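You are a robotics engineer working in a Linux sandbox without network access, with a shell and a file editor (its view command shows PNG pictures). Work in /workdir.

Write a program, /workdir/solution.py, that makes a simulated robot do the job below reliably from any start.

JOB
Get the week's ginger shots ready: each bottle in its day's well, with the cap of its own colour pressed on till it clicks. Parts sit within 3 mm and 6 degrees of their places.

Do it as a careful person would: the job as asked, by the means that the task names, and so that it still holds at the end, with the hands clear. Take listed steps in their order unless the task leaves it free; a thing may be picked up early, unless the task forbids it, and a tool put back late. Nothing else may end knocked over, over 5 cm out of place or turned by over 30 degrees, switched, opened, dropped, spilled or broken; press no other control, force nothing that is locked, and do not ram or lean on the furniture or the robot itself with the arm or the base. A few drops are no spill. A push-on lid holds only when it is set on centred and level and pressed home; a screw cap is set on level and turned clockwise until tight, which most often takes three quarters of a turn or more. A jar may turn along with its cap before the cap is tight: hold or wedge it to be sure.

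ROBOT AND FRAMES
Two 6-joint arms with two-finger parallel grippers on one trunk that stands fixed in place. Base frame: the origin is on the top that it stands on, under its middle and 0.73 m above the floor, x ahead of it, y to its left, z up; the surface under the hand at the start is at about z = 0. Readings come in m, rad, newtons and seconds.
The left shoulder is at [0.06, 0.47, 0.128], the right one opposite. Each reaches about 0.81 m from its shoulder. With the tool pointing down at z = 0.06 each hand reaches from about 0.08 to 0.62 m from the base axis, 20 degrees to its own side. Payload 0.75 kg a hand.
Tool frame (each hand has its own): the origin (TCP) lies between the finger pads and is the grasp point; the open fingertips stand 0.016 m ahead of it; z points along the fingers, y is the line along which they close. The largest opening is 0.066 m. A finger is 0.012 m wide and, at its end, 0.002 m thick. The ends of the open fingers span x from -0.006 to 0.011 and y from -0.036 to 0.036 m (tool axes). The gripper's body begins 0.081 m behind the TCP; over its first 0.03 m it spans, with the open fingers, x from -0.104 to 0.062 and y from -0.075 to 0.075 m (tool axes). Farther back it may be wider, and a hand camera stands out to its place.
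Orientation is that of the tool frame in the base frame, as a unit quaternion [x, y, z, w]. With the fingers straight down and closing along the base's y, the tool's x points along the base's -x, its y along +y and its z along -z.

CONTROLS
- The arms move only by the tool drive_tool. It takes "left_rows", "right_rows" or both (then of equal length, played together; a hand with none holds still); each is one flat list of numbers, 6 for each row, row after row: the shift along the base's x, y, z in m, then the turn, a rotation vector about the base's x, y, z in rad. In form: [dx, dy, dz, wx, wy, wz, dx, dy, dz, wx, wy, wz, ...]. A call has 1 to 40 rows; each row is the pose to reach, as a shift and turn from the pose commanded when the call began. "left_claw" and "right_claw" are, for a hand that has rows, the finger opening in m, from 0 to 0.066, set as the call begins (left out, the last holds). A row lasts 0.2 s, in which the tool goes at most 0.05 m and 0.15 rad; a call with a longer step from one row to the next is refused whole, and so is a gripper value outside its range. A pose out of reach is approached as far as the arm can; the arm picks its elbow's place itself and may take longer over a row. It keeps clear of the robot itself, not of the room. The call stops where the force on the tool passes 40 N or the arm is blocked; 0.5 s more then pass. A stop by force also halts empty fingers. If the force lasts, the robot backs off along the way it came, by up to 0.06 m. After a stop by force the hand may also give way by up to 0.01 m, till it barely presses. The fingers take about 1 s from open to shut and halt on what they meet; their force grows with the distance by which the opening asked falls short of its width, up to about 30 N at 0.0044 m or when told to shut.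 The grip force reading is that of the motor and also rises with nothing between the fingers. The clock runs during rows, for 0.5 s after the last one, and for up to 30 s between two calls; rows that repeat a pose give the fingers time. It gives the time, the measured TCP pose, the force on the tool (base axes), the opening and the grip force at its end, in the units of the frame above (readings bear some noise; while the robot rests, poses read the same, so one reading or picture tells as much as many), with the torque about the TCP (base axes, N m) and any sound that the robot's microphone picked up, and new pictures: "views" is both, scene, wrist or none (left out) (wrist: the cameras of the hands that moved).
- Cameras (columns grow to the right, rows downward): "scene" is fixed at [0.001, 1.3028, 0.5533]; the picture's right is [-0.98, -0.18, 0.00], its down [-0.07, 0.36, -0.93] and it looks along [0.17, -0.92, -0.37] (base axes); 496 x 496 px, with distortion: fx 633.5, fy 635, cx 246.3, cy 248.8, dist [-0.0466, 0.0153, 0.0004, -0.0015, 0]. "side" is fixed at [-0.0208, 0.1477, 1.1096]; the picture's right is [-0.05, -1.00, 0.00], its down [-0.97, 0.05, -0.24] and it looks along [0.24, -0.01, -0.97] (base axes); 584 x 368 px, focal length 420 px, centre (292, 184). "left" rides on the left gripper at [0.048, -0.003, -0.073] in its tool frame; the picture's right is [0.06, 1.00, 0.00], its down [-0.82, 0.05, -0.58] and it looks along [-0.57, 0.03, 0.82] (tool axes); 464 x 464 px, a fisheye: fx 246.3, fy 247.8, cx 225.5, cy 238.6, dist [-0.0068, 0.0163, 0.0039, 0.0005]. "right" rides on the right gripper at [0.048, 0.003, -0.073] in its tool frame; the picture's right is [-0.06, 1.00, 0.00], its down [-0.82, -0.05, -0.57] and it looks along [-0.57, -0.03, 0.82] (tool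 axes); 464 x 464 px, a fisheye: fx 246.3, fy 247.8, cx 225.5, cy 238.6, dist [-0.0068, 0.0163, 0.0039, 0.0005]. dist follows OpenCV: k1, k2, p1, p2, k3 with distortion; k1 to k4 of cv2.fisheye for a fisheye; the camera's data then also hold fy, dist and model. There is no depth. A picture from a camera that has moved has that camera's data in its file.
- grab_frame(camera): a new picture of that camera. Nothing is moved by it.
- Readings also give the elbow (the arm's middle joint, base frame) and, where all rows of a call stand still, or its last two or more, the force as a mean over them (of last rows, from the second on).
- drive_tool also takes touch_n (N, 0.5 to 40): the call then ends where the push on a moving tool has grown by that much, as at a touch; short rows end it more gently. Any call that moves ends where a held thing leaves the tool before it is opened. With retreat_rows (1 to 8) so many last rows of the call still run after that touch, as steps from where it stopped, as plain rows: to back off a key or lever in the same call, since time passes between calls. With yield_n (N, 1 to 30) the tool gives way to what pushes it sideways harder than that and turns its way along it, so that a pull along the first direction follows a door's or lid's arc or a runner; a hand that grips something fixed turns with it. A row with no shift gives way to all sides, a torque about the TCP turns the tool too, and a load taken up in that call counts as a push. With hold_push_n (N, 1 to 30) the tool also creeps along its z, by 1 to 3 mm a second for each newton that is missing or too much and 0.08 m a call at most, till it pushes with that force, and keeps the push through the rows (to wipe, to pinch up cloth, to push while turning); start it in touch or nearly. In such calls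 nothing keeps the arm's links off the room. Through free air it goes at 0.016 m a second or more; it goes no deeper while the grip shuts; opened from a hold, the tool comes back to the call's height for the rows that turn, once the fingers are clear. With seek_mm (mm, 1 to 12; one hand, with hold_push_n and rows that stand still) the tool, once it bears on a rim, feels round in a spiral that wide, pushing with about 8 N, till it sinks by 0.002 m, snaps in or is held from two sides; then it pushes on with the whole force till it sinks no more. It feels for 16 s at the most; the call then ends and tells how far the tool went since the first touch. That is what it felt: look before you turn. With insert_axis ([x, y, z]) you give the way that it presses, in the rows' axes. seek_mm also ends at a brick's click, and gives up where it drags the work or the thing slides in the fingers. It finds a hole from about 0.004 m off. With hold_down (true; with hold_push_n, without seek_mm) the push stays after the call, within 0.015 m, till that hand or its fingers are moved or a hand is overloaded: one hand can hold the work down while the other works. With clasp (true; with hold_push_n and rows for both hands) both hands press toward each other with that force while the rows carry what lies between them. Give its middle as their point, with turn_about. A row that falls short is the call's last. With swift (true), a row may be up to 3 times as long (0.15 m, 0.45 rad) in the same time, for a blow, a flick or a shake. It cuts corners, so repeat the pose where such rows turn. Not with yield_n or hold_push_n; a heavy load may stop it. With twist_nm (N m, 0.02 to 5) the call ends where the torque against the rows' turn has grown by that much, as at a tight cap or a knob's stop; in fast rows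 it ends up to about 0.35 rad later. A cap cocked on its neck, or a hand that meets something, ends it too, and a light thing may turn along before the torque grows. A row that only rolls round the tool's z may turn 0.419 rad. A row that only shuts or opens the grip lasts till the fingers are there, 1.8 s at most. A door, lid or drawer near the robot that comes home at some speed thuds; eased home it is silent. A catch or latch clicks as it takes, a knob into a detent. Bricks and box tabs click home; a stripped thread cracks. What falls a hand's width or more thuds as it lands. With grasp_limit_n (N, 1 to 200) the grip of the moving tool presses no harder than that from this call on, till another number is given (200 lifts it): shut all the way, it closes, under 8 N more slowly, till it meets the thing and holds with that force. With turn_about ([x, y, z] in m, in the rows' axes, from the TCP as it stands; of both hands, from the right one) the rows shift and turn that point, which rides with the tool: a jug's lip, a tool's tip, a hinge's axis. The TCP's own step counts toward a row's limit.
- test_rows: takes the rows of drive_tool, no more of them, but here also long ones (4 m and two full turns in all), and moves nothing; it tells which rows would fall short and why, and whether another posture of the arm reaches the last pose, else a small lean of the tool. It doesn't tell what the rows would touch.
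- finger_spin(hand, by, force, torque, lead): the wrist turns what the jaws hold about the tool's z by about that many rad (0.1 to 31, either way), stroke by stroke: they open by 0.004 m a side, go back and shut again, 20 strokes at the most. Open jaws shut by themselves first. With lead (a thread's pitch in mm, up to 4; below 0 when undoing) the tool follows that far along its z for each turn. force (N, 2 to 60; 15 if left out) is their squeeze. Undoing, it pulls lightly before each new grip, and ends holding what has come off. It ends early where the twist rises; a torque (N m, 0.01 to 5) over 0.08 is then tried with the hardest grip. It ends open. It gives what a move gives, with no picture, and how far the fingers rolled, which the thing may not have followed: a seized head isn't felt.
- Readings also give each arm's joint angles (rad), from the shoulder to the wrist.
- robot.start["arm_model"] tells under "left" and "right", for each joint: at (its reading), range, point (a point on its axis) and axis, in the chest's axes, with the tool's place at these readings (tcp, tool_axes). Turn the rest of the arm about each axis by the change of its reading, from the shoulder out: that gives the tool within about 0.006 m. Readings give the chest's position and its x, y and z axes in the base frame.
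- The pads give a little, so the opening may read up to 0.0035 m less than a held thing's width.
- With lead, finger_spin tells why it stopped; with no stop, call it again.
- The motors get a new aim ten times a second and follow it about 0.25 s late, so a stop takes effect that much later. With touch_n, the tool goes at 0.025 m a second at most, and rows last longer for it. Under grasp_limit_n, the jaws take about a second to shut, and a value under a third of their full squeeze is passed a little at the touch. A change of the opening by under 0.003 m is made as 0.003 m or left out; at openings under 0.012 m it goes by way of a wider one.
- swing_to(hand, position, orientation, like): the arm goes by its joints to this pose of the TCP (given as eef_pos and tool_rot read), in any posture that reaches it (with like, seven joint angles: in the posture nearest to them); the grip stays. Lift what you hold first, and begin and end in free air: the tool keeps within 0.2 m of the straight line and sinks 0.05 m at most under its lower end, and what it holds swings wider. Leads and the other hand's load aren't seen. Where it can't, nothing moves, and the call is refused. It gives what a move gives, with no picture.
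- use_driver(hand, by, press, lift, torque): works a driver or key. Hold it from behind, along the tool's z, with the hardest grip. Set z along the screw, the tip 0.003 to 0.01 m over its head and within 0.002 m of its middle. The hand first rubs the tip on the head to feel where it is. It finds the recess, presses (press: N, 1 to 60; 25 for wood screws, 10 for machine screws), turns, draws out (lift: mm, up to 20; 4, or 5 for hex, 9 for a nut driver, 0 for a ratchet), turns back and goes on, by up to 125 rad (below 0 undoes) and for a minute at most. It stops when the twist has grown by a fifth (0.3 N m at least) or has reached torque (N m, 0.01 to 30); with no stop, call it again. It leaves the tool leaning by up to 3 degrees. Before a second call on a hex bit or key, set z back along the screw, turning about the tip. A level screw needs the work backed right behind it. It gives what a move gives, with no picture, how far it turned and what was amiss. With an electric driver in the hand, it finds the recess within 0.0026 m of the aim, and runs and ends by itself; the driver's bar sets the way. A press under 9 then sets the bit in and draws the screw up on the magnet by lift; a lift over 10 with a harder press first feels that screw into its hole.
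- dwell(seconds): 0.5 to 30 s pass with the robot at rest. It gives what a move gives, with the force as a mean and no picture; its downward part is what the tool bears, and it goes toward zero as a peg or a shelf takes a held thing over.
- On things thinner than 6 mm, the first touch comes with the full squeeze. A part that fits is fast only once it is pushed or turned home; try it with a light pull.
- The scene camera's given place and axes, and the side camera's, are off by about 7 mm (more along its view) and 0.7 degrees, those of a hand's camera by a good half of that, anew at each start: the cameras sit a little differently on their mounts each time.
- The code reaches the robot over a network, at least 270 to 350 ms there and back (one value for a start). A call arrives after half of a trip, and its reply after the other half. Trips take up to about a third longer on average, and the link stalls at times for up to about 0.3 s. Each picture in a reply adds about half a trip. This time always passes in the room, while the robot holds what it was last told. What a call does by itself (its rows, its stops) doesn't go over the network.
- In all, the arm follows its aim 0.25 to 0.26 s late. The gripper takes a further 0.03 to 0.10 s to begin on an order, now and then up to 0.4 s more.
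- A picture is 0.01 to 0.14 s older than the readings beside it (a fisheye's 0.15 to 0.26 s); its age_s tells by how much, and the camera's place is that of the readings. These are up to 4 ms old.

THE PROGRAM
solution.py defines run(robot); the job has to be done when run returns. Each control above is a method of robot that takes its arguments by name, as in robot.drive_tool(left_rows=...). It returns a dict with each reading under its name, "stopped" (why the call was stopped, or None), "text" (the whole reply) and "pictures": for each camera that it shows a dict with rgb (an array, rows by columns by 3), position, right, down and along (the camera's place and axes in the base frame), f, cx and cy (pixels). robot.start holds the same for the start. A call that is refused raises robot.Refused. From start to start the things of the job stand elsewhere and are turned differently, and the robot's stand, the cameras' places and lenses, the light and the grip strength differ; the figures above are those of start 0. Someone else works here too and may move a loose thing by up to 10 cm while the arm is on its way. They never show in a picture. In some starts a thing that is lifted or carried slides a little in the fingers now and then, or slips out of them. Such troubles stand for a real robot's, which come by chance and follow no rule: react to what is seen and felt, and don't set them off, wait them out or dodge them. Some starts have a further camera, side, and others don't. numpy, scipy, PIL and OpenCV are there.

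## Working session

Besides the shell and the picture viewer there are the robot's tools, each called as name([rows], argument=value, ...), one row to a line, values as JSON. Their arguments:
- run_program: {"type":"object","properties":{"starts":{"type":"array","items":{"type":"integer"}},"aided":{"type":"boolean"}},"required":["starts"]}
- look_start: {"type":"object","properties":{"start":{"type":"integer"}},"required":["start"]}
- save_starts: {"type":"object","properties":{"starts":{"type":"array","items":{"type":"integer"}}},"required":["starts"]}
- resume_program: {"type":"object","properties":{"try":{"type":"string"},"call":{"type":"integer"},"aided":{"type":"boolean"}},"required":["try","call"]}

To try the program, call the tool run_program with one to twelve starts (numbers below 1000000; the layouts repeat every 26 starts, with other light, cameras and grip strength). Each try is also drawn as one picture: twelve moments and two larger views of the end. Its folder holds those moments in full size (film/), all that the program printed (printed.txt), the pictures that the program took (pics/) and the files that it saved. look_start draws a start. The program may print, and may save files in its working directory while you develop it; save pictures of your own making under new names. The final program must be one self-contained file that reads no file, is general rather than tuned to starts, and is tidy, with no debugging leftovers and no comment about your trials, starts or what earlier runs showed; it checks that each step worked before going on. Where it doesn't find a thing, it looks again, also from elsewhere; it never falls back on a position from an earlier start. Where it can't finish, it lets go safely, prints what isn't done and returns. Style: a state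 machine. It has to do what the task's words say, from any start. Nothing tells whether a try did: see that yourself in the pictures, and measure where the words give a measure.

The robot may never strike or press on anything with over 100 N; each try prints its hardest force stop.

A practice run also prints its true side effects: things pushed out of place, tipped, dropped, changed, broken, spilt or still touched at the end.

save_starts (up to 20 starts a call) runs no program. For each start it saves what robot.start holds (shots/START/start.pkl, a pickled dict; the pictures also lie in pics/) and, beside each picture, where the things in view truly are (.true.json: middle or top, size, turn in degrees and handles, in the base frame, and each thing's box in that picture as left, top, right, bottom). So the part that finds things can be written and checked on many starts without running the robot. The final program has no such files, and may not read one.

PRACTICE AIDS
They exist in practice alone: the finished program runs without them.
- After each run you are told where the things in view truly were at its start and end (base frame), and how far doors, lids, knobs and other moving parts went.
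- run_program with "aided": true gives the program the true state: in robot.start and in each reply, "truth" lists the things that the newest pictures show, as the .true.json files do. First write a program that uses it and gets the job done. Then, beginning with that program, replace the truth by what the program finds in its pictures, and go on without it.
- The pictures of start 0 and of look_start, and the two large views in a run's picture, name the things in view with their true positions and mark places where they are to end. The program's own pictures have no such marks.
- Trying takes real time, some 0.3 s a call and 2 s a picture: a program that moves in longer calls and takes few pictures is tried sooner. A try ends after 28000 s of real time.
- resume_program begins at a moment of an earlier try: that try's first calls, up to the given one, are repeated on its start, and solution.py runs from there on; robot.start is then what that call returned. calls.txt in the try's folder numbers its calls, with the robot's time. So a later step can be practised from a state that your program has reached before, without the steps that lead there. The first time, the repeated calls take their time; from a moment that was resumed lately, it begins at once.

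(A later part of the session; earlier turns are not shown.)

```bash
cd /workdir && cat src/d_see.py src/d_shape.py
```

```text
# ---------------------------------------------------------------- colours

TABLE_COLOUR = np.float32([0.77, 0.685, 0.56])
WHITE, BLACK, JUICE, TABLE = COLOURS.index("white"), COLOURS.index("black"), 7, 8


def ramp(values, zero, one):
    return np.clip((values - zero) / (one - zero), 0, 1)


def tints(rgb):
    return -np.diff(np.log(rgb + 0.02), axis=-1)


def table_colour(views):
    """The table's usual colour in one camera's pictures."""
    grid = np.stack(np.meshgrid(np.arange(0.1, 0.45, 0.01), np.arange(-0.5, 0.5, 0.01), [0.0]), -1).reshape(-1, 3)
    seen = []
    for view in views:
        pixels = view.project(grid[norm(grid - view.pose.p) < 0.5])
        seen.append(sample(smooth(view.rgb), pixels)[sample(view.mask, pixels) > 0.99])
    seen = np.concatenate(seen)
    return np.median(seen[norm(tints(seen) - np.median(tints(seen), 0)) < 0.07], 0)


def balance(view, table):
    """The picture with the light's colour and strength taken out."""
    rgb = smooth(view.rgb) / table * TABLE_COLOUR
    bare = rgb[(norm(tints(rgb) - tints(TABLE_COLOUR)) < 0.07) & (view.mask > 0) & (rgb[..., 1] > 0.3), 1]
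    return rgb * np.float32(TABLE_COLOUR[1] / np.percentile(bare, 60)) if len(bare) > 5000 else rgb


def paints(rgb):
    """How much each pixel looks like each day's colour, like juice and like the table."""
    hue, _, value = np.moveaxis(cv2.cvtColor(rgb, cv2.COLOR_RGB2HSV), -1, 0)
    hue, chroma = (hue + 30) % 360 - 30, value - rgb.min(-1)
    purity = chroma / (value + 0.03)
    tinted = ramp(purity, 0.15, 0.3) * ramp(chroma, 0.05, 0.11)
    vivid = ramp(purity - ramp(hue, 24, 34) * (0.17 + 0.2 * ramp(value, 0.75, 0.35)), 0.28, 0.43) * ramp(chroma, 0.12, 0.25)

    def hues(low, high, blur):
        return ramp(hue, low - blur, low + blur) * ramp(hue, high + blur, high - blur)

    red, green, blue = hues(-12, 15, 3) * vivid, hues(75, 170, 10) * tinted, hues(195, 245, 8) * tinted
    orange, juice, purple = hues(15, 37, 2.5) * vivid, hues(37, 65, 2.5) * vivid, hues(245, 322, 8) * tinted
    plain = np.clip(1 - red - orange - green - blue - purple - juice, 0, 1)
    grey = ramp(purity, 0.2, 0.11)
    black = plain * ramp(value - 0.22 * grey, 0.33, 0.22)
    table = (plain - black) * (1 - grey) * hues(22, 55, 4)
    return np.stack([red, orange, (plain - black) * grey, green, blue, purple, black, juice, table], -1)


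# ---------------------------------------------------------------- finding the parts

def upright(foot, radius, bottom, top):
    """Points whose hull is an upright cylinder."""
    return np.concatenate([circle(12) * radius + at_height(foot, z) for z in (bottom, top)])


def stand_blocks(stand, margin=0.004):
    corners = np.array(list(itertools.product((-0.025 - margin, 0.025 + margin),
                                              (-STAND_HALF[1] - margin, STAND_HALF[1] + margin), (0, STAND_TOP))))
    return [stand(corners + [x, 0, 0]) for x in np.arange(-3, 4) * 0.05]


def blanked(view, mask, solids):
    """The mask without what the solids cover; each solid is the hull of some points."""
    mask = mask.copy()
    for points in solids:
        ahead = points[unit(points - view.pose.p) @ view.pose.R[:, 2] > 0]
        if len(ahead) > 2:
            cv2.fillConvexPoly(mask, cv2.convexHull(view.project(ahead).round().astype(np.int32)), 0)
    return mask


def pick_out(view, mask, points):
    """The paints at any array of points, and whether the mask shows each."""
    columns, rows = np.moveaxis(view.project(points).round().astype(int), -1, 0)
    rows, columns = np.clip(rows, 0, mask.shape[0] - 1), np.clip(columns, 0, mask.shape[1] - 1)
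    return view.paints[rows, columns], mask[rows, columns]


def probe(view, mask, feet, offsets):
    """Mean paints at offsets (toward the camera, across, up) from each foot, and the share in view."""
    toward = unit((view.pose.p - feet) * [1, 1, 0])
    axes = np.stack([toward, np.cross(UP, toward), np.broadcast_to(UP, toward.shape)], 1)
    values, shown = pick_out(view, mask, feet[:, None] + np.asarray(offsets) @ axes)
    return (values * shown[..., None]).sum(1) / np.maximum(shown.sum(1), 1)[:, None], shown.mean(1)


def arc(radius, z, *degrees):
    return [(radius * np.cos(a), radius * np.sin(a), z) for a in np.radians(degrees)]


def slant(view, feet):
    """The sine of the angle between the vertical and the line of sight."""
    return norm((view.pose.p - feet)[:, :2]) / norm(view.pose.p - feet)


def closeness(view, feet):
    return np.minimum(0.4 / norm(view.pose.p - feet), 1.3) ** 4


LABEL = arc(BOTTLE_RADIUS, 0.022, -40, 0, 40) + arc(BOTTLE_RADIUS, 0.030, -40, 0, 40) + arc(BOTTLE_RADIUS, 0.038, -40, 0, 40)


def bottle_evidence(view, mask, feet):
    """How much each foot looks like that of an upright bottle, and how well it is seen."""
    mouth, mouth_shown = probe(view, mask, feet, arc(0.003, BOTTLE_HEIGHT, 0, 120, 240))
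    body, body_shown = probe(view, mask, feet, arc(0.0135, 0.059, -100, -50, 0, 50, 100) + arc(0.015, 0.053, -60, 0, 60))
    around, _ = probe(view, mask, feet, arc(0.022, 0.055, -90, 90) + arc(0.019, 0.081, -135, -90, 90, 135, 180) + arc(0.026, 0, -45, 0, 45))
    label, _ = probe(view, mask, feet, LABEL)
    score = body[:, JUICE] * (0.75 + 0.25 * mouth[:, JUICE]) - around[:, JUICE] - 0.5 * slant(view, feet) * label[:, JUICE]
    return score[:, None], closeness(view, feet) * ramp(body_shown, 0.5, 1) * ramp(mouth_shown, 0, 1)


def cap_evidence(view, mask, feet):
    """How much each foot looks like that of a cap of each colour, and how well it is seen."""
    inner, inner_shown = probe(view, mask, feet, arc(0.009, CAP_HEIGHT, *range(0, 360, 45)) + arc(0, CAP_HEIGHT, 0) + arc(0.011, 0.008, -40, 0, 40))
    ring, ring_shown = probe(view, mask, feet, arc(0.0195, CAP_HEIGHT, 100, 140, 180, 220, 260) + arc(0.021, 0, -80, -40, 0, 40, 80))
    score = (inner[:, :7] - ring[:, :7]) * ramp(ring[:, TABLE], 0, 0.7)[:, None]
    return score, closeness(view, feet) * ramp(inner_shown, 0.6, 1) * ramp(ring_shown, 0.3, 0.7)


def find_feet(views, masks, feet, evidence, least):
    """The feet that all the views together speak for, best first, with their scores."""
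    total, weight = 0.0, np.full(len(feet), 0.15)
    for view, mask in zip(views, masks):
        score, seen = evidence(view, mask, feet)
        total, weight = total + score * seen[:, None], weight + seen
    scores, found = total / weight[:, None], []
    best = scores.max(1)
    while len(feet) and best.max() > least:
        near = norm(feet - feet[np.argmax(best)])
        share = np.maximum(best - 0.8 * best.max(), 0) * (near < 0.008)
        found.append((share @ feet / share.sum(), scores[np.argmax(best)]))
        best = np.where(near < 0.028, 0, best)
    return found


def worth_probing(views, masks, feet, z, wanted):
    """Those feet over which, at height z, enough of the views show one of the wanted paints."""
    votes, seen = np.zeros(len(feet)), np.full(len(feet), 0.15)
    for view, mask in zip(views, masks):
        values, shown = pick_out(view, mask, feet + z * UP)
        weight = shown * closeness(view, feet)
        votes, seen = votes + weight * values[:, wanted].sum(1), seen + weight
    return feet[votes > 0.2 * seen]


def find_bottles(views, feet, solids):
    """Upright bottles: (foot, how much its label looks like each colour)."""
    masks = [blanked(view, view.mask, solids) for view in views]
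    feet = worth_probing(views, masks, feet, 0.055, [JUICE])
    places = [foot for foot, _ in find_feet(views, masks, feet, bottle_evidence, 0.3)]
    found = []
    for foot in places:
        total, weight = np.zeros(9), 0.02
        for view, mask in zip(views, masks):
            nearer = [bottle_solid(each) for each in places if norm(each - view.pose.p) < norm(foot - view.pose.p)]
            label, shown = probe(view, blanked(view, mask, nearer), foot[None], LABEL)
            seen = (shown * closeness(view, foot[None]) * slant(view, foot[None]) ** 2)[0]
            total, weight = total + seen * label[0], weight + seen
        total[WHITE] += 0.5 * total[TABLE]
        found.append((foot, total[:7] / weight))
    return found


def bottle_solid(foot):
    return np.concatenate([upright(foot, 0.019, foot[2], foot[2] + 0.06), upright(foot, 0.014, foot[2], foot[2] + 0.086)])


def find_caps(views, feet, solids):
    """Caps on the table: (foot, how much it looks like each colour)."""
    masks = [blanked(view, view.mask, solids) for view in views]
    return find_feet(views, masks, worth_probing(views, masks, feet, 0.012, list(range(7))), cap_evidence, 0.25)


def name_them(found, colours, least):
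    """Gives each of the colours the find that suits it, if there is one."""
    if not found or not colours:
        return {}
    looks = np.array([[look[colour] for colour in colours] for _, look in found])
    return {colours[column]: found[row][0] for row, column in zip(*linear_sum_assignment(-looks)) if looks[row, column] > least}


def floor_grid(low, high, cell):
    return np.stack(np.meshgrid(*[np.arange(a, b, cell) for a, b in zip(low, high)], [0.0], indexing="ij"), -1)[:, :, 0]


# ---------------------------------------------------------------- a part's exact pose

# An outline is a table in the part's own axes, for a camera at `eye`.  Each row has a point
# on an edge, the edge's tangent and the way from the edge into the part's paint.
LABEL_FOOT, LABEL_TOP, SHOULDER, NECK_FOOT, MOUTH_RADIUS = 0.015, 0.054, 0.0526, 0.0653, 0.0081


def ring(eye, z, radius, out, up, least=-1.0, most=1.0):
    """A level circle, where its wall faces the camera by a cosine between `least` and `most`."""
    radial = circle(48)
    points = radius * radial + z * UP
    facing = (unit(eye - points) * radial).sum(1)
    return np.hstack([points, np.cross(UP, radial), out * radial + up * UP])[(facing > least) & (facing <= most)]


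def flanks(eye, heights, radius):
    """Both sides of an upright cylinder, if it is seen from the side."""
    away = norm(eye[:2])
    if away < radius + 0.25 * abs(eye[2] - heights[0]):
        return np.zeros((0, 9))
    sides = [about_z(np.arctan2(eye[1], eye[0]) + sign * np.arccos(radius / away))[:, 0] for sign in (-1, 1)]
    return np.array([(*(radius * side + z * UP), *UP, *-side) for side in sides for z in heights])


def shoulder_outline(eye):
    """The edge of the ball that forms the bottle's shoulder."""
    sight = eye - SHOULDER * UP
    near, across = BOTTLE_RADIUS / norm(sight), unit(np.cross(sight, UP + 1e-6))
    around = circle(48) @ [across, np.cross(unit(sight), across), UP]
    normals = near * unit(sight) + np.sqrt(1 - near ** 2) * around
    points = SHOULDER * UP + BOTTLE_RADIUS * normals
    shown = (normals[:, 2] > 0) & (norm(points[:, :2]) > NECK_RADIUS + 0.002)
    shown &= ~hidden_by(eye, points, [(0, 0, NECK_FOOT, BOTTLE_HEIGHT + 0.001, NECK_RADIUS + 0.0015)])
    return np.hstack([points, np.cross(unit(sight), around), -normals])[shown]


def mouth_outline(eye):
    disc = [ring(eye, BOTTLE_HEIGHT, MOUTH_RADIUS, -1, 0)] if unit(eye - BOTTLE_HEIGHT * UP)[2] > 0.3 else []
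    return np.concatenate(disc + [ring(eye, NECK_FOOT, NECK_RADIUS, 1, -1, 0.15), shoulder_outline(eye)])


def bottle_outline(eye):
    walls = [ring(eye, z, BOTTLE_RADIUS, 0, up, 0.12) for z, up in ((LABEL_TOP, 1), (LABEL_FOOT, -1), (0.0003, 1))]
    return np.concatenate(walls + [mouth_outline(eye), flanks(eye, np.linspace(0.002, 0.013, 7), BOTTLE_RADIUS)])


def cap_outline(eye):
    return np.concatenate([ring(eye, CAP_HEIGHT, CAP_RADIUS, -1, 0, most=0), ring(eye, 0, CAP_RADIUS, -1, 0, least=0),
                           flanks(eye, np.linspace(0.003, 0.015, 4), CAP_RADIUS)])


@dataclass(frozen=True)
class Kind:
    name: str
    height: float
    radius: float
    grip_height: float
    opening: float
    outline: object


BOTTLE = Kind("bottle", BOTTLE_HEIGHT, BOTTLE_RADIUS, 0.040, 0.060, bottle_outline)
CAP = Kind("cap", CAP_HEIGHT, CAP_RADIUS, 0.006, 0.050, cap_outline)


def yellowness(rgb):
    return (np.minimum(0.8 * rgb[..., 0], rgb[..., 1]) - rgb[..., 2]) / (rgb.max(-1) + 0.1)


def paint_shows(view, kind, day, foot):
    """How well the view shows the part's own paint where a part with its foot there would have it."""
    if kind is BOTTLE:
        return probe(view, view.mask, foot[None], arc(0.0135, 0.061, -60, -30, 0, 30, 60))[0][0, JUICE]
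    return probe(view, view.mask, foot[None], arc(0.006, CAP_HEIGHT, *range(0, 360, 45)))[0][0, day]


def cap_likeness(view, pose):
    """How near each pixel's colour is to that of the cap at this pose, whatever its shade."""
    pixels = view.project(pose(circle(12) * 0.007 + CAP_HEIGHT * UP))
    colour = np.median(sample(view.balanced, pixels), 0)
    shade = np.log((view.balanced.mean(-1) + 0.05) / (colour.mean() + 0.05))
    tint = norm(tints(view.balanced + 0.08) - tints(colour + 0.08))
    return -np.sqrt(tint ** 2 + (0.3 * shade) ** 2 + 0.002).astype(np.float32)


YEL,BLUR=True,0.0005
def fit_part(view, outline, day, guess, spreads):
    """A part's pose from its outline, and the share of the outline that fits.

    `spreads` tells how far it may lie from the guess: along the guess's x, y and z, and about its x and y.
    """
    if outline is cap_outline:
        rough = [cap_likeness(view, guess), 0.4 * smooth(view.paints[..., day], 1.0)]
    else:
        rough = [yellowness(view.balanced)]
    exact = rough[0] if outline is mouth_outline and YEL else smooth((view.rgb / 255) ** 2.2, 0.6)
    spreads = np.r_[spreads, BLUR]
    first = outline(guess.inverse()(view.pose.p))
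    middle = first[:, 2].mean() * UP
    tries = np.r_[[np.zeros(6)], np.random.default_rng(0).normal(size=(400, 6)) * spreads * [1, 1, 1, 1, 1, 0]]

    def pose(x):
        R = turn([x[3], x[4], 0])
        return guess @ Pose(x[:3] + middle - R @ middle, R)

    def in_picture(x, edges):
        at = pose(x)
        return picture_normals(view, at(edges[:, :3]), edges[:, 3:6] @ at.R.T, edges[:, 6:] @ at.R.T)

    def contrast(x, image):
        pixels, normals = in_picture(x, first)
        rise = sample(image, pixels + 2 * normals) - sample(image, pixels - 2 * normals)
        return np.mean(np.tanh(rise / 0.16) * sample(view.mask, pixels)) - 0.004 * np.sum((x / spreads) ** 2)

    def refine(x, image, reaches):
        edges = outline(pose(x).inverse()(view.pose.p))
        normals = in_picture(x, edges)[1]

        def locate(x):
            return view.project(pose(x)(edges[:, :3])) - 1000 * x[5] * normals

        def search(x, reach):
            pixels = locate(x)
            seen, found = find_edges(image, pixels, normals, reach, 0.04)
            return seen, normals, found, found | (sample(view.mask, pixels) > 0.5)

        x, _, good, visible = fit_edges(locate, search, x, spread(spreads), reaches)
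        return x, good.sum() / max(visible.sum(), 0.5 * len(edges))

    fits = [refine(np.zeros(6), exact, (5, 3, 2, 2))]
    for image in rough:
        x = max(tries, key=lambda x: contrast(x, image))
        x = max(x + 0.3 * tries[:100], key=lambda x: contrast(x, image))
        fits += [refine(start, exact, (3, 2, 2)) for start in (x, refine(x, image, (5, 4))[0])]
    x, share = max(fits, key=lambda fit: fit[1] - 0.015 * np.sum((fit[0] / spreads) ** 2))
    return pose(x), share
```

```bash
cd /workdir && cat src/e_room.py src/f_eyes.py; cat dev.py; cat build.sh; cat ed.py
```

```text
# ---------------------------------------------------------------- the robot's bulk

MAST_FOOT = np.array([0.0, 0.0, 0.09, 0.048])
MAST_POLE = np.linspace([0.0, 0.0, 0.05, 0.03], [-0.15, 0.0, 0.55, 0.03], 18)


def hand_bulk(opening):
    """Spheres (x, y, z, radius) that fill out the gripper, in tool axes."""
    rows = [(x, side * (opening / 2 + min(0.48 * t, 0.04)), FINGERTIP[2] - t, 0.002)
            for side in (-1, 1) for t in (0.001, 0.012, 0.025, 0.04, 0.055, 0.07, 0.085)
            for x in (-0.368 * min(t, 0.07), 0.007 + 0.187 * t)]
    rows += [(x, y, -0.096, 0.015) for x in (-0.02, 0.015) for y in np.linspace(-0.06, 0.06, 7)]
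    rows += [(x, y, -0.097, 0.016) for x in (-0.09, -0.07, -0.05) for y in (-0.012, 0.012)]
    rows += [(0.048, 0, z, 0.02) for z in (-0.08, -0.1)] + [(-0.09, 0, -0.125, 0.03)]
    rows += [(0, 0, z, 0.045) for z in (-0.135, -0.165, -0.2, -0.23)]
    return np.array(rows)


def placed(pose, spheres):
    return np.c_[pose(spheres[:, :3]), spheres[:, 3]]


def link_bulk(arm, pose):
    """Spheres along the upper arm and along the forearm."""
    q = arm.angles(pose) * arm.signs
    rise = q[1] + arm.crank
    elbow = arm.shoulder + about_z(q[0]) @ [np.sin(rise), 0, np.cos(rise)] * arm.upper
    return (np.linspace([*arm.shoulder, 0.06], [*elbow, 0.05], 8),
            np.linspace([*elbow, 0.05], [*arm.wrist(pose), 0.035], 10))


def rods(spheres):
    """Solids that cover a chain of spheres."""
    ball = np.concatenate([circle(8), circle(8)[:, ::-1], np.roll(circle(8), 1, 1)])
    shells = spheres[:, None, :3] + spheres[:, None, 3:] * ball
    return list(np.concatenate([shells[:-1], shells[1:]], 1))


def robot_solids(arms, poses, looking):
    """What the robot and its mast may hide from the hand that is looking."""
    solids = rods(MAST_POLE) + [upright(MAST_FOOT, MAST_FOOT[3] + 0.004, 0, MAST_FOOT[2])]
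    for hand, arm in arms.items():
        upper, fore = link_bulk(arm, poses[hand])
        solids += [upright(arm.shoulder, 0.108, 0, 0.01), upright(arm.shoulder, 0.065, 0, 0.15)] + rods(upper)
        if hand != looking:
            solids += rods(fore) + rods(placed(poses[hand], hand_bulk(OPEN)))
    return solids


# ---------------------------------------------------------------- planning

AREA, MAP_CELL = ((-0.3, -0.8), (0.85, 0.8)), 0.01
HOVER, CARRY, HIGH = 0.135, 0.13, 0.285
LEANS = np.radians([0, 12, -12, 24, -24, 36, -36])
LEAN_COSTS = (LEANS / np.where(LEANS > 0, 0.35, 0.25)) ** 2
TWISTS = np.radians(np.arange(-150, 151, 15))


def parked(hand):
    return stance((0.26, 0.52 * side_of(hand), HIGH), 0)


def cylinder_gap(points, cylinders):
    """Each point's distance to the nearest of some upright cylinders (x, y, top, radius)."""
    aside = norm(points[..., None, :2] - cylinders[:, :2]) - cylinders[:, 3]
    above = points[..., None, 2] - cylinders[:, 2]
    return (np.hypot(np.maximum(aside, 0), np.maximum(above, 0)) + np.minimum(np.maximum(aside, above), 0)).min(-1)


def sphere_gap(points, spheres):
    return (cdist(points.reshape(-1, 3), spheres[:, :3]) - spheres[:, 3]).min(1).reshape(points.shape[:-1])


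def shortfall(value, wanted, scale):
    return (np.maximum(wanted - value, 0) / scale) ** 2


@dataclass
class Leg:
    """One carry: which hand takes the part how, and where to; no `spot` means to its place."""
    hand: str
    heading: float
    lean: float
    spot: np.ndarray
    risk: float


class Room:
    """What stands on the table, and moves that keep clear of it."""

    def __init__(self, rig):
        self.rig = rig
        self.places = {}
        self.filled, self.capped = set(), set()
        self.cells = floor_grid(*AREA, MAP_CELL)
        self.bare = np.zeros(self.cells.shape[:2])
        self.walls = np.ones(self.cells.shape[:2])

    @property
    def stand(self):
        return self.rig.calibration.stand()

    def seat(self, kind, day):
        """Where a part's foot is when the part is in its place."""
        return self.stand(well_centre(day, WELL_FLOOR if kind is BOTTLE else CAP_SEAT))

    def bottles(self):
        return ([foot for (kind, _), foot in self.places.items() if kind is BOTTLE]
                + [self.seat(BOTTLE, day) for day in self.filled])

    def in_the_way(self):
        return [(*foot[:2], foot[2], foot[2] + 0.088, 0.019) for foot in self.bottles()]

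    def solids(self):
        return stand_blocks(self.stand) + [bottle_solid(foot) for foot in self.bottles()]

    def off_stand(self, points, margin):
        return (abs(self.stand.inverse()(points)[..., :2]) > np.add(STAND_HALF, margin)).any(-1)

    def map_table(self, views):
        """Finds where the table is bare; all else that isn't known is taken as a tall wall."""
        known = self.solids() + [upright(foot, 0.02, 0, kind.height) for (kind, _), foot in self.places.items()]
        bare, seen = np.zeros((2,) + self.bare.shape, bool)
        for view in views:
            pixels = view.project(self.cells)
            shown = (sample(blanked(view, view.mask, known), pixels) > 0.99) & (norm(self.cells - view.pose.p) < 0.65)
            rgb = sample(view.balanced, pixels)
            red, blue = np.moveaxis(tints(rgb) - tints(TABLE_COLOUR), -1, 0)
            bare |= shown & (abs(red) < 0.04) & (blue > -0.05) & (blue < 0.2) & (rgb[..., 1] > 0.36)
            seen |= shown
        walls = ndimage.binary_closing(ndimage.binary_opening(seen & ~bare, np.ones((4, 4))), np.ones((5, 5)))
        self.walls = MAP_CELL * (ndimage.distance_transform_edt(~walls) - ndimage.distance_transform_edt(walls))
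        self.bare = MAP_CELL * ndimage.distance_transform_edt(bare | (cdist(
            self.cells.reshape(-1, 3), [[9, 9, 9], *self.places.values()]).min(1) < 0.035).reshape(bare.shape))

    @staticmethod
    def read_map(values, points):
        index = np.moveaxis((points[..., :2] - AREA[0]) / MAP_CELL, -1, 0)
        return ndimage.map_coordinates(values, index, order=1, mode="nearest")

    def gap(self, points, without=()):
        """Each point's distance to the stand, the parts and the robot's feet."""
        rows = [MAST_FOOT]
        for arm in self.rig.arms.values():
            x, y, _ = arm.shoulder
            rows += [(x, y, 0.012, 0.10), (x, y, 0.2, 0.06), (x - 0.14, y, 0.09, 0.07)]
        things = {**self.places, **{(BOTTLE, day): self.seat(BOTTLE, day) for day in self.filled},
                  **{(CAP, day): self.seat(CAP, day) for day in self.capped}}
        for (kind, day), (x, y, z) in things.items():
            if (kind, day) not in without:
                rows += [(x, y, z + min(kind.height, 0.062), kind.radius), (x, y, z + kind.height, NECK_RADIUS)]
        outside = abs(self.stand.inverse()(points)) - [*STAND_HALF, STAND_TOP]
        to_stand = norm(np.maximum(outside, 0)) + np.minimum(outside.max(-1), 0)
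        return np.minimum(to_stand, cylinder_gap(points, np.array(rows)))

    def risks(self, hand, poses, bulk, without=()):
        """A measure for each pose of how near it comes to touching something or to the reach's end."""
        arm, idle = self.rig.arms[hand], other(hand)
        risks = shortfall(np.array([arm.slack(pose) for pose in poses]), 0.04, 0.008)
        within = np.flatnonzero(risks < 60)
        if len(within):
            body = np.array([placed(poses[i], bulk) for i in within])
            whole = np.concatenate([body, [link_bulk(arm, poses[i])[1] for i in within]], 1)
            far_arm = np.concatenate([*link_bulk(self.rig.arms[idle], parked(idle)), placed(parked(idle), hand_bulk(OPEN))[::3]])
            things = (self.gap(body[..., :3], without) - body[..., 3]).min(1)
            robot = (sphere_gap(whole[..., :3], np.concatenate([MAST_POLE, far_arm])) - whole[..., 3]).min(1)
            walls = (np.maximum(self.read_map(self.walls, body), body[..., 2] - 0.26) - body[..., 3]).min(1)
            risks[within] += shortfall(things, 0.022, 0.007) + shortfall(robot, 0.03, 0.009) + shortfall(walls, 0.02, 0.025)
        return risks

    def site_risks(self, hand, part, foot, opening):
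        """The risk of taking or leaving a part at `foot`, for each lean and twist."""
        kind, day = part
        arm, low = self.rig.arms[hand], foot[2] + kind.grip_height
        heights = low, low + 0.03, max(CARRY + kind.grip_height, low + 0.06)
        poses = [stance(at_height(foot, z), arm.bearing(foot) + twist, lean) for lean in LEANS for twist in TWISTS for z in heights]
        risks = self.risks(hand, poses, hand_bulk(opening), [part, (BOTTLE, day)] if foot[2] > STAND_TOP else [part])
        return risks.reshape(len(LEANS), len(TWISTS), 3).max(2) + LEAN_COSTS[:, None] + 0.05 * TWISTS ** 2

    def viewpoint(self, hand, target, heading, height=HOVER):
        """A safe pose, turned about toward `heading`, from which the camera sees the target at a slant: (cost, pose)."""
        others = [each for each in self.in_the_way() if norm(each[:2] - target[:2]) > 0.02]
        poses, costs = [], []
        for twist, lean, ahead in itertools.product(TWISTS, LEANS[LEANS > -0.3], (0.15, 0.3, 0.5)):
            facing = self.rig.arms[hand].bearing(target) + twist
            pose, forward = stance(at_height(target, height), facing, lean), about_z(facing)[:, 0]
            sight = target - pose(CAMERA)
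            poses.append(pose.shifted(forward * (sight @ forward + sight[2] * np.tan(lean + ahead))))
            costs.append(2 * wrap(facing - heading) ** 2 + ((ahead - 0.3) / 0.2) ** 2 + ((lean + ahead - 0.52) / 0.17) ** 2
                         + 6 * hidden_by(poses[-1](CAMERA), target[None], others)[0])
        costs = np.array(costs) + 2 * self.risks(hand, poses, hand_bulk(OPEN))
        return costs.min(), poses[np.argmin(costs)]

    def relay_spots(self, part, count=5):
        """Free places on the table that both hands can reach, the best first."""
        spots = floor_grid((0.06, -0.2), (0.46, 0.2), 0.01).reshape(-1, 3)
        span = np.max([norm((spots - arm.shoulder)[:, :2]) for arm in self.rig.arms.values()], 0)
        room = np.minimum(self.gap(spots + 0.01 * UP, [part]), self.read_map(self.walls, spots) - 0.03)
        merit = np.minimum(room, 0.085) - 0.7 * np.maximum(span - 0.51, 0)
        merit[(room < 0.036) | (self.read_map(self.bare, spots) < 0.025)] = -np.inf
        chosen = []
        while len(chosen) < count and merit.max() > -np.inf:
            chosen.append(spots[np.argmax(merit)])
            merit[norm(spots - chosen[-1]) < 0.04] = -np.inf
        return chosen

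    def plan(self, part, may_relay):
        """The first leg of the safest way to bring a part to its place."""
        kind, foot = part[0], self.places[part]
        here, there = ({hand: self.site_risks(hand, part, place, opening) for hand in HANDS}
                       for place, opening in ((foot, kind.opening), (self.seat(*part), release_opening(kind))))

        def best_leg(starts, ends, start, spot):
            legs = []
            for hand in HANDS:
                total = starts[hand].min(1) + ends[hand].min(1)
                lean = np.argmin(total)
                heading = self.rig.arms[hand].bearing(start) + TWISTS[np.argmin(starts[hand][lean])]
                legs.append(Leg(hand, heading, LEANS[lean], spot, total[lean]))
            return min(legs, key=lambda leg: leg.risk)

        best = best_leg(here, there, foot, None)
        for spot in self.relay_spots(part) if may_relay else ():
            if best.risk > 4.0:
                between = {hand: self.site_risks(hand, part, spot, kind.opening) for hand in HANDS}
                leg = best_leg(here, between, foot, spot)
                leg.risk = max(leg.risk, best_leg(between, there, spot, None).risk) + 2.5
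                best = min(best, leg, key=lambda each: each.risk)
        return best

    def easiest(self, parts):
        """The first of the parts that is easy to bring to its place, else the least hard: (part, leg)."""
        options = []
        for may_relay in (False, True):
            for part in parts:
                options.append((part, self.plan(part, may_relay)))
                if options[-1][1].risk < 1.5:
                    return options[-1]
            best = min(options, key=lambda option: option[1].risk)
            if best[1].risk < 4.0:
                break
        return best

    def route(self, hand, goal, bulk):
        """The poses to pass through on the safest way to the goal."""
        arm, start = self.rig.arms[hand], self.rig.pose(hand)

        def cost(stops):
            poses = [pose for a, b in zip([start] + stops, stops) for pose in line(arm, a, b, 0.025)]
            return self.risks(hand, poses, bulk).max() + 0.02 * len(poses), len(poses)

        direct, count = cost([goal])
        if direct - 0.02 * count < self.risks(hand, [start, goal], bulk).max() + 0.5:
            return [goal]
        routes = [[goal]]
        for (x, y), z, end in itertools.product([(0.22, 0.15), (0.22, 0.3), (0.13, 0.22), (0.3, 0.42), (0.32, 0.25)],
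                                                (0.19, 0.25, 0.3), (start, goal)):
            via, (heading, tilt) = np.array([x, y * side_of(hand), z]), attitude(end.R)
            routes.append([Pose(via, hand_axes(heading + arm.bearing(via) - arm.bearing(end.p)) @ turn(tilt)), goal])
        return min(routes, key=lambda stops: cost(stops)[0])


def release_opening(kind):
    return 2 * kind.radius + 0.016


# ---------------------------------------------------------------- keeping track by sight

class Eyes:
    """Takes pictures with the hands and keeps the calibration and the room up to date."""

    def __init__(self, rig, room):
        self.rig, self.room, self.calibration = rig, room, rig.calibration
        self.table = {}

    def masked(self, shot):
        view = self.calibration.view(shot)
        view.mask = blanked(view, view.mask, robot_solids(self.rig.arms, shot.poses, shot.hand))
        return view

    def coloured(self, view, hand):
        view.balanced = balance(view, self.table[hand])
        view.paints = paints(view.balanced)
        return view

    def views(self, shots):
        views = [self.masked(shot) for shot in shots]
        for hand in HANDS:
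            if hand not in self.table:
                self.table[hand] = table_colour([view for view, shot in zip(views, shots) if shot.hand == hand])
        return [self.coloured(view, shot.hand) for view, shot in zip(views, shots)]

    def find_stand(self, shots):
        """Looks for the stand anywhere on the table and takes the place that most pictures agree on."""
        middle, angles = Pose(np.array([0.22, 0, 0]), np.eye(3)), np.radians(np.arange(0, 360, 8))
        matches = [match_stand(self.masked(shot), middle, 0.36, angles, cell=0.006) for shot in shots]

        def support(match):
            apart = np.array([match[1].step_to(pose) for _, pose in matches])
            agree = (norm(apart[:, :3]) < 0.04) & (abs(apart[:, 5]) < 0.2)
            return match[0] + agree @ np.square([score for score, _ in matches])

        self.calibration.reset_stand(max(matches, key=support)[1])
        shots = sorted(shots, key=lambda shot: norm(shot.read.p - self.room.stand.p))
        return sum(self.learn(shot, self.masked(shot), 0.04) for shot in shots) >= 2

    def learn(self, shot, view, distance=0.0):
        """Learns from the stand if the picture shows it, within `distance` of where it should be."""
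        stand, match = self.room.stand, None
        if norm((view.pose.p - stand.p)[:2]) > 0.45:
            return False
        if distance:
            score, match = match_stand(view, stand, distance, np.radians(np.arange(-8, 9, 2)), self.room.in_the_way())
            if score < 0.4:
                return False
        return self.calibration.learn_from_stand(shot, view, list(self.room.filled), self.room.in_the_way(), match)

    def look(self, hand, hiding=()):
        """A new view from a hand; `hiding` are the solids that it holds."""
        shot = self.rig.shoot(hand)
        view = self.masked(shot)
        mask, view.mask = view.mask, blanked(view, view.mask, hiding)
        view.shows_stand = self.learn(shot, view)
        view.mask = mask
        view.tool = view.pose @ view.mount.inverse()
        return self.coloured(view, hand)

    def spot(self, views, wanted, centre=None):
        """Finds the wanted parts on the table, or near `centre`, and notes their places."""
        room, found = self.room, {}
        low, high = ((-0.18, -0.68), (0.66, 0.68)) if centre is None else (centre[:2] - 0.16, centre[:2] + 0.16)
        feet = floor_grid(low, high, 0.003 if centre is None else 0.002).reshape(-1, 3)
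        feet = feet[room.off_stand(feet, 0.008)]
        seated = [bottle_solid(room.seat(BOTTLE, day)) for day in room.filled]
        bottles = find_bottles(views, feet, seated) if any(kind is BOTTLE for kind, _ in wanted) else []
        caps = find_caps(views, feet, stand_blocks(room.stand) + seated + [bottle_solid(foot) for foot, _ in bottles])
        for kind, finds in ((BOTTLE, bottles), (CAP, caps)):
            days = [day for each, day in wanted if each is kind]
            for (foot, look), day in itertools.product(finds, days):
                if (kind, day) in room.places:
                    moved = norm(room.places[kind, day] - foot)
                    look[day] += 0.25 if moved < 0.02 else -0.1 if moved < 0.13 else -1
            found.update({(kind, day): foot for day, foot in name_them(finds, days, 0.4 if kind is BOTTLE else 0.6).items()})
        room.places.update(found)
        return found

    def mouth(self, view, day):
        """Where the mouth of a bottle in that day's well is, if the view shows one."""
        guess = Pose(self.room.seat(BOTTLE, day), np.eye(3))
        pose, fit = fit_part(view, mouth_outline, day, guess, [0.002, 0.002, 0.0005, 0.005, 0.005])
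        return pose(BOTTLE_HEIGHT * UP) if fit > 0.55 and norm(pose.p - guess.p) < 0.008 else None

    def in_place(self, view, kind, day):
        return (paint_shows(view, kind, day, self.room.seat(kind, day)) > 0.3
                and (kind is CAP or self.mouth(view, day) is not None))
"""Development wrapper: logs states, calls and fits to log.txt, pictures to log.pkl and snapshots to snaps.pkl."""
import pickle,time,traceback,core,os,copy
from core import *
np.set_printoptions(precision=1,suppress=True,linewidth=200)
def enc(p): return p and (p[0].name,p[1])
def dec(p): return p and (BOTTLE if p[0]=='bottle' else CAP,p[1])
def snapshot(job,state):
    j={k:v for k,v in job.__dict__.items() if k not in('rig','room','eyes','parts','shots','say','T','R','save','M') and not callable(v) or isinstance(v,Pose)}
    j['part']=enc(j['part']); j['tries']={enc(k):v for k,v in j['tries'].items()}
    r=job.rig; m=job.room
    return copy.deepcopy((state,j,r.calibration.x,r.calibration.P,r.aim,r.trail,r.clicks,{enc(k):v for k,v in m.places.items()},m.filled,m.capped,job.eyes.table))+(m.walls,m.bare)
def restore(job,snap):
    r=job.rig; m=job.room
    state,j,r.calibration.x,r.calibration.P,r.aim,r.trail,r.clicks,pl,m.filled,m.capped,job.eyes.table,m.walls,m.bare=snap
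    m.places={dec(k):v for k,v in pl.items()}; j['part']=dec(j['part']); j['tries']={dec(k):v for k,v in j['tries'].items()}; job.__dict__.update(j); return State[state]
def instrument(robot,Job=None,first=None,n0=0):
    f=open('log.txt','w'); L=[]; T={}; S={}; notes=[]; first=first or robot.start
    def say(*a): print(*a,file=f,flush=True)
    class R:
        start=first; n=n0; Refused=robot.Refused
        def __getattr__(s,name):
            def call(**kw):
                r=getattr(robot,name)(**kw); R.n+=1
                for t in r.get('truth') or []: T[t['name']]=t
                h='left' if 'left_rows' in kw else 'right'
                tip=job.rig.calibration.true_pose(h,tool_reading(r,h)); ld=job.load
                if r['stopped'] or (r.get('heard') and 'snap' not in str(r['heard'])): notes.append(f"{R.n} {str(r['stopped'])[17:90]} {r.get('heard') or ''}")
                say(f"  {R.n} {h[0]} n{len(kw.get(h+'_rows',[]))//6} {'tip' if ld is None else 'foot'}",tip(FINGERTIP if ld is None else ld.p)*1e3,'F',np.round(r[h+'_force']).astype(int),'op',round(r[h+'_opening']*1e3),*(['tilt',np.degrees((tip.R@ld.R)[:2,2])] if ld is not None else []),r['stopped'] or '',r.get('heard') or '','PIC' if r.get('pictures') else '')
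                if r.get('pictures'): L.append((R.n,h,enc(job.part),{k:v for k,v in r.items() if k!='text'},job.rig.calibration.x.copy(),ld))
                R.clock=r['clock']
                return r
            return call
    job=(Job or core.Job)(R()); job.say=say; job.T=T; job.R=R; job.rig.readings=robot.start; seq=[]
    for t in robot.start.get('truth') or []: T[t['name']]=t
    def truth(part):
        t=T.get(f"{COLOURS[part[1]]} {'shot bottle' if part[0] is BOTTLE else 'bottle cap'}"); return t and (t['centre'],t['tilt'])
    for st in State:
        nm=st.name.lower()
        if hasattr(job,nm):
            def w(fn=getattr(job,nm),nm=nm):
                S.setdefault(R.n,snapshot(job,nm.upper())); seq.append(nm)
                t=time.process_time(); say('>>',nm.upper(),R.n,job.part and job.part[0].name+' '+COLOURS[job.part[1]] if nm!='choose' else ''); r=fn()
                if nm=='choose' and job.leg: say('   leg',job.leg.hand,round(np.degrees(job.leg.heading)),round(np.degrees(job.leg.lean)),job.leg.spot is not None and job.leg.spot*1e3,round(job.leg.risk,1))
                if nm in('survey','calibrate','search'): say('   places',' '.join(k[0].name[0]+str(k[1])+':%d,%d'%tuple((v-(truth(k) or [0])[0])[:2]*1e3) for k,v in sorted(job.room.places.items(),key=lambda i:(i[0][0].name,i[0][1]))),'stand',job.rig.calibration.x[24:]*[1e3,1e3,57.3])
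                usual={'survey':'CALIBRATE','calibrate':'CHOOSE','choose':'APPROACH FINISH','approach':'GRASP','grasp':'CARRY','carry':'ALIGN','align':'LOWER','lower':'PRESS CHECK CHOOSE','press':'CHECK','check':'CHOOSE','finish':'DONE','look_around':'CHOOSE','search':'CHOOSE','dropped':'LOOK_AROUND'}
                if r.name not in usual.get(nm,''): notes.append(f"{R.n} {nm}>{r.name} {job.part and job.part[0].name[0]+str(job.part[1])}")
                say('<<',r.name,f'cpu {time.process_time()-t:.1f}',job.part and truth(job.part) or ''); return r
            setattr(job,nm,w)
    fp=core.fit_part.__dict__.get('orig',core.fit_part)
    def fit(view,edges,day,guess,spreads):
        p,q=fp(view,edges,day,guess,spreads); d=guess.inverse()@p
        say('   fit','cap' if edges is cap_outline else 'mouth' if edges is mouth_outline else 'bottle',round(q,2),'d',d.p*1e3,np.degrees(turn_of(d.R))[:2],'at',p.p*1e3,'tool',view.tool.inverse()(p.p)*1e3,'stand',getattr(view,'shows_stand',None),*[int(x) for x in getattr(view,'fit',())]); return p,q
    fit.orig=fp; core.fit_part=fit
    def save():
        pickle.dump((first,L,job.eyes.table,job.room.walls,job.room.bare),open('log.pkl','wb')); pickle.dump((first,S),open('snaps.pkl','wb'))
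        print('clicks',job.rig.clicks,'|',' ; '.join(notes)[:900])
    job.save=save
    return job
def guarded(job,fn):
    try: fn()
    except Exception: job.say(traceback.format_exc()); print(traceback.format_exc()[-600:])
    finally: job.save()
def run(robot,Job=None):
    job=instrument(robot,Job); guarded(job,job.run)
def resumed(robot,rundir,n,Job=None):
    first,S=pickle.load(open(f'/workdir/runs/{rundir}/snaps.pkl','rb')); job=instrument(robot,Job,first,n); return job,restore(job,S[n])
def resume(robot,rundir,n,Job=None):
    job,state=resumed(robot,rundir,n,Job); guarded(job,lambda:job.run(state))
cat /workdir/src/[a-z]_*.py > /workdir/core.py
def sub(p,*pairs):
    s=open('/workdir/'+p).read()
    for a,b in zip(pairs[::2],pairs[1::2]):
        assert a in s,(p,a); s=s.replace(a,b)
    open('/workdir/'+p,'w').write(s)
```

```bash
cd /workdir && cat src/b_cal.py
```

```text
# ---------------------------------------------------------------- fingers

def finger_edges(opening):
    """Points along both fingers' outlines in tool axes, with tangents and outward normals."""
    near, far = np.array([0.0084, 0.0002, 0.0166]), np.array([-0.0016, -0.0001, 0.0158])
    near_way, far_way = np.array([0.187, 0.480, -1]), np.array([-0.368, 0.104, -1])
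    lines = [(near, near_way, np.linspace(0.003, 0.03, 12), (1, 0, 0)),
             (near, far - near, np.linspace(0.2, 0.8, 5), (0, -1, 0)),
             (far, far_way, np.linspace(0.003, 0.045, 14), (0, -1, 0))]
    rows = np.array([(start + t * way + [0, opening / 2, 0], way, out) for start, way, ts, out in lines for t in ts])
    rows = np.concatenate([rows, rows * [1, -1, 1]])
    return rows[:, 0], rows[:, 1], rows[:, 2]


def hand_mask(view, mount, opening):
    """1 where the picture shows the room, 0 where it shows the hand or the lens's rim."""
    height, width = view.rgb.shape[:2]
    mask = np.zeros((height, width), np.uint8)
    cv2.circle(mask, tuple(int(c) for c in view.centre), 278, 1, -1)
    outline = np.array([[0.0084, 0, 0.0166], [0.014, 0.0145, -0.013], [0.019, 0.026, -0.028],
                        [0.026, 0.040, -0.030], [0.03, 0.09, -0.035], [-0.02, 0.09, -0.09],
                        [-0.04, 0.006, -0.09], [-0.03, 0.006, -0.05], [-0.0016, 0, 0.0158]])
    outline = np.concatenate([np.linspace(a, b, 6) for a, b in zip(outline, np.roll(outline, -1, 0))])
    for side in (1, -1):
        pixels = view.project((outline + [0, opening / 2, 0]) * [1, side, 1], mount)
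        cv2.fillPoly(mask, [pixels.round().astype(np.int32)], 0)
    mask[int(0.85 * height):] = 0
    return cv2.erode(mask, np.ones((5, 5)), borderValue=0).astype(np.float32)


# ---------------------------------------------------------------- the stand

def well_centre(day, z):
    return np.array([(day - 3) * WELL_PITCH, WELL_Y, z])


def stand_edges():
    """The stand's edges in its own axes: points, normals toward the marble, blur shift, day."""
    rows = []
    for day in range(7):
        centre = well_centre(day, STAND_TOP)
        rows += [(*(centre + WELL_RADIUS * n), *n, 0.46, day) for n in circle(20)]
        for side in (-1, 1) if COLOURS[day] != "white" else ():
            rows += [(centre[0] + t * TAG_HALF[0], TAG_Y + side * TAG_HALF[1], STAND_TOP + 0.001,
                      0, side, 0, 0, -1) for t in np.linspace(-0.8, 0.8, 6)]
            rows += [(centre[0] + side * TAG_HALF[0], TAG_Y + t * TAG_HALF[1], STAND_TOP + 0.001,
                      side, 0, 0, 0, -1) for t in (-0.5, 0, 0.5)]
    for side in (-1, 1):
        rows += [(t, side * STAND_HALF[1], STAND_TOP, 0, -side, 0, 0.2, -2) for t in np.linspace(-0.165, 0.165, 24)]
        rows += [(side * STAND_HALF[0], t, STAND_TOP, -side, 0, 0, 0.2, -2) for t in np.linspace(-0.035, 0.035, 8)]
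    rows = np.array(rows)
    return rows[:, :3], rows[:, 3:6], rows[:, 6], rows[:, 7].astype(int)


STAND_EDGES = stand_edges()


def stand_grid(cell, margin=0):
    long, wide = round(0.18 / cell) + margin, round(0.048 / cell) + margin
    return np.meshgrid(np.arange(-long, long + 1) * cell, np.arange(-wide, wide + 1) * cell)


def stand_template(cell):
    """The stand from above in rough colours."""
    x, y = stand_grid(cell)
    template = np.zeros(x.shape + (3,), np.float32) + np.float32([0.85, 0.72, 0.55])
    template[(abs(x) < STAND_HALF[0]) & (abs(y) < STAND_HALF[1])] = 0.85
    tags = [(0.85, 0.1, 0.1), (0.95, 0.45, 0.05), (0.9, 0.9, 0.9), (0.15, 0.55, 0.15),
            (0.15, 0.35, 0.75), (0.45, 0.15, 0.65), (0.15, 0.15, 0.15)]
    for day, colour in enumerate(tags):
        along = x - well_centre(day, 0)[0]
        template[np.hypot(along, y - WELL_Y) < WELL_RADIUS] = 0.3
        template[(abs(along) < TAG_HALF[0]) & (abs(y - TAG_Y) < TAG_HALF[1])] = colour
    return smooth(template)


def contrast_features(rgb):
    """Brightness and two colour contrasts; the colours count for more."""
    r, g, b = np.moveaxis(np.log(np.maximum(rgb, 0) + 0.15), -1, 0)
    return np.stack([(r + g + b) / 3, 1.2 * (r - g), 1.2 * (g - b)], -1).astype(np.float32)


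def hidden_by(eye, points, cylinders):
    """Which points lie behind upright cylinders (x, y, bottom, top, radius) as seen from the eye."""
    hidden = np.zeros(points.shape[:-1], bool)
    way = points - eye
    for x, y, bottom, top, radius in cylinders:
        first, last = (np.clip((z - eye[2]) / np.minimum(way[..., 2], -1e-6), 0, 1) for z in (top, bottom))
        to_axis = np.array([x, y]) - eye[:2]
        nearest = np.clip(way[..., :2] @ to_axis / ((way[..., :2] ** 2).sum(-1) + 1e-12), first, last)
        hidden |= (last > first) & (norm(nearest[..., None] * way[..., :2] - to_axis) < radius)
    return hidden


def match_stand(view, guess, distance, angles, cylinders=(), cell=0.003):
    """The best match of the stand's top within `distance` of a guess: (score, pose)."""
    template, cells = contrast_features(stand_template(cell)), int(distance / cell)
    x, y = stand_grid(cell, cells)
    grid, best = np.dstack([x, y, np.full(x.shape, STAND_TOP)]), (0.0, guess)
    features = contrast_features(smooth(view.rgb, cell / 0.004) / np.percentile(view.rgb[:200].max(2), 80) * 0.85)
    ones = np.ones(template.shape[:2], np.float32)

    def sums(image, kernel):
        return cv2.matchTemplate(np.ascontiguousarray(image), np.ascontiguousarray(kernel), cv2.TM_CCORR)

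    for angle in angles:
        frame = Pose(guess.p, about_z(angle) @ guess.R)
        points = frame(grid)
        pixels = view.project(points)
        seen = np.float32((sample(view.mask, pixels) > 0.99) & ~hidden_by(view.pose.p, points, cylinders))
        patch = sample(features, pixels) * seen[..., None]
        count = np.maximum(sums(seen, ones), 1)
        cross, power_a, power_b = sums(patch, template), sums((patch ** 2).sum(2), ones), sums(seen, (template ** 2).sum(2))
        for channel in range(3):
            a, b = sums(patch[..., channel], ones), sums(seen, template[..., channel])
            cross, power_a, power_b = cross - a * b / count, power_a - a * a / count, power_b - b * b / count
        score = cross / np.sqrt(np.maximum(power_a * power_b, 1.0)) * (count / ones.size) ** 0.25
        row, column = np.unravel_index(np.argmax(score), score.shape)
        if score[row, column] > best[0]:
            best = score[row, column], Pose(frame(np.array([column - cells, row - cells, 0]) * cell), frame.R)
    return best


def fit_stand(view, stand, prior, start, filled, cylinders, reaches):
    """The correction to the camera's pose that lays the stand's edges onto the picture."""
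    points, normals, blur, day = STAND_EDGES
    points, normals = stand(points), normals @ stand.R.T
    tangents, image = np.cross(UP, normals), smooth(view.rgb.min(2))
    eye = view.pose.p + start[:3]
    usable = ~np.isin(day, filled) & ~hidden_by(eye, points, cylinders)
    usable &= (day != -2) | (((eye - points) * normals).sum(1) > 0.002)

    def search(x, reach):
        pixels, across = picture_normals(view, points, tangents, normals, view.pose.nudged(x))
        edges, found = find_edges(image, pixels, across, reach, 8)
        return edges + blur[:, None] * across, across, found, usable & (sample(view.mask, pixels) > 0.99)

    return fit_edges(lambda x: view.project(points, view.pose.nudged(x)), search, start, prior, reaches)


# ---------------------------------------------------------------- calibration

class Calibration:
    """A Kalman filter over each arm's joint offsets and camera mount, and the stand's place."""
    JOINT_SPREAD = np.radians([0.8, 0.7, 0.7, 2.2, 1.0, 2.8])
    MOUNT_SPREAD = np.r_[0.003, 0.003, 0.005, [0.005] * 3]
    JITTER = spread([0.0005] * 3, [0.002] * 3)
    STAND = slice(24, 27)

    def __init__(self, arms):
        self.arms = arms
        self.x = np.zeros(27)
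        self.P = spread(*[self.JOINT_SPREAD, self.MOUNT_SPREAD] * 2, [1.0] * 3)

    @staticmethod
    def joints(hand):
        return slice(12 * HANDS.index(hand), 12 * HANDS.index(hand) + 6)

    @staticmethod
    def mount(hand):
        return slice(12 * HANDS.index(hand) + 6, 12 * HANDS.index(hand) + 12)

    def stand(self, x=None):
        px, py, yaw = (self.x if x is None else x)[self.STAND]
        return Pose(np.array([px, py, 0]), about_z(yaw))

    def reset_stand(self, pose):
        self.x[self.STAND] = pose.p[0], pose.p[1], np.arctan2(pose.R[1, 0], pose.R[0, 0])
        self.P[self.STAND, :] = self.P[:, self.STAND] = 0
        self.P[self.STAND, self.STAND] = spread(0.03, 0.03, 0.1)

    def true_pose(self, hand, read, x=None):
        """Where the tool truly is when it reads `read`."""
        arm = self.arms[hand]
        q = arm.angles(read)
        offsets = (self.x if x is None else x)[self.joints(hand)]
        return arm.chain(q + offsets)[0] @ arm.chain(q)[0].inverse() @ read

    def read_pose(self, hand, true):
        """What the tool reads when it truly is at `true`."""
        return self.true_pose(hand, true, -self.x)

    def camera(self, shot, x=None):
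        x = self.x if x is None else x
        return self.true_pose(shot.hand, shot.read, x) @ shot.stated.nudged(x[self.mount(shot.hand)])

    def view(self, shot):
        view = View(shot.picture, self.camera(shot))
        view.mount = shot.stated.nudged(self.x[self.mount(shot.hand)])
        view.mask = hand_mask(view, view.mount, shot.opening)
        return view

    def absorb(self, J, prior, step, posterior):
        gain = self.P @ J.T @ np.linalg.inv(prior)
        self.x += gain @ step
        self.P -= gain @ (prior - posterior) @ gain.T

    def learn_from_fingers(self, shot):
        """Places the camera on its hand by the open fingers' outlines."""
        view, image = self.view(shot), smooth(shot.picture["rgb"].max(2))
        points, tangents, outward = finger_edges(shot.opening)
        across, deep = np.arange(-0.015, 0.016, 0.001), np.arange(-0.015, 0.016, 0.003)
        shifts = np.array(list(itertools.product(across, across, deep))) @ view.mount.R.T
        pixels = view.project(points - shifts[:, None], view.mount)
        normals = picture_normals(view, points, tangents, outward, view.mount)[1]
        contrast = np.log((sample(image, pixels + 3 * normals) + 30) / (sample(image, pixels - 3 * normals) + 30))
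        start = np.r_[shifts[np.argmax(np.minimum(contrast, 0.5).sum(1))], 0, 0, 0]
        J = np.eye(27)[self.mount(shot.hand)]
        prior = J @ self.P @ J.T + spread([0.0005] * 3, [0.002] * 3)

        def search(x, reach):
            pixels, normals = picture_normals(view, points, tangents, outward, view.mount.nudged(x))
            edges, found = find_edges(image, pixels, normals, reach, 12)
            return edges, normals, found, np.ones(len(points), bool)

        step, posterior, good, _ = fit_edges(lambda x: view.project(points, view.mount.nudged(x)), search,
                                             start, prior, (6, 4, 3, 2, 2))
        if good.mean() < 0.75:
            return False
        self.absorb(J, prior, step, posterior)
        return True

    def learn_from_stand(self, shot, view, filled=(), cylinders=(), match=None):
        """Fits the stand in a picture.  If it fits, learns from it and corrects the view's pose."""
        stand = self.stand()
        active = np.r_[self.joints(shot.hand), self.mount(shot.hand), self.STAND]
        choose = np.eye(27)[active]

        def relative(e):
            x = self.x + e @ choose
            return view.pose.step_to(stand @ self.stand(x).inverse() @ self.camera(shot, x))

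        J = jacobian(relative, len(active))[1] @ choose
        prior = J @ self.P @ J.T + self.JITTER
        start = np.zeros(6) if match is None else view.pose.step_to(stand @ match.inverse() @ view.pose)
        step, posterior, good, visible = fit_stand(view, stand, prior, start, filled, cylinders, (5, 4, 3, 2, 2))
        view.fit = good.sum(), visible.sum()
        if good.sum() < 30 or good.sum() < 0.7 * visible.sum():
            return False
        seen_from = stand.inverse() @ view.pose.nudged(step)
        self.absorb(J, prior, step, posterior)
        self.P[self.joints(shot.hand), self.joints(shot.hand)] += spread([0.0004] * 6)
        self.P[self.STAND, self.STAND] += spread(0.0002, 0.0002, 0.0005)
        view.pose = self.stand() @ seen_from
        return True


class Shot:
    """A hand camera's picture with the readings that go with it."""

    def __init__(self, hand, readings):
        self.hand, self.picture, self.opening = hand, readings["pictures"][hand], readings[hand + "_opening"]
        self.poses = {each: tool_reading(readings, each) for each in HANDS}
        self.read = self.poses[hand]
        self.stated = self.read.inverse() @ stated_pose(self.picture)


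def tool_reading(readings, hand):
    return Pose(np.array(readings[hand + "_eef_pos"]), Rotation.from_quat(readings[hand + "_tool_rot"]).as_matrix())
```

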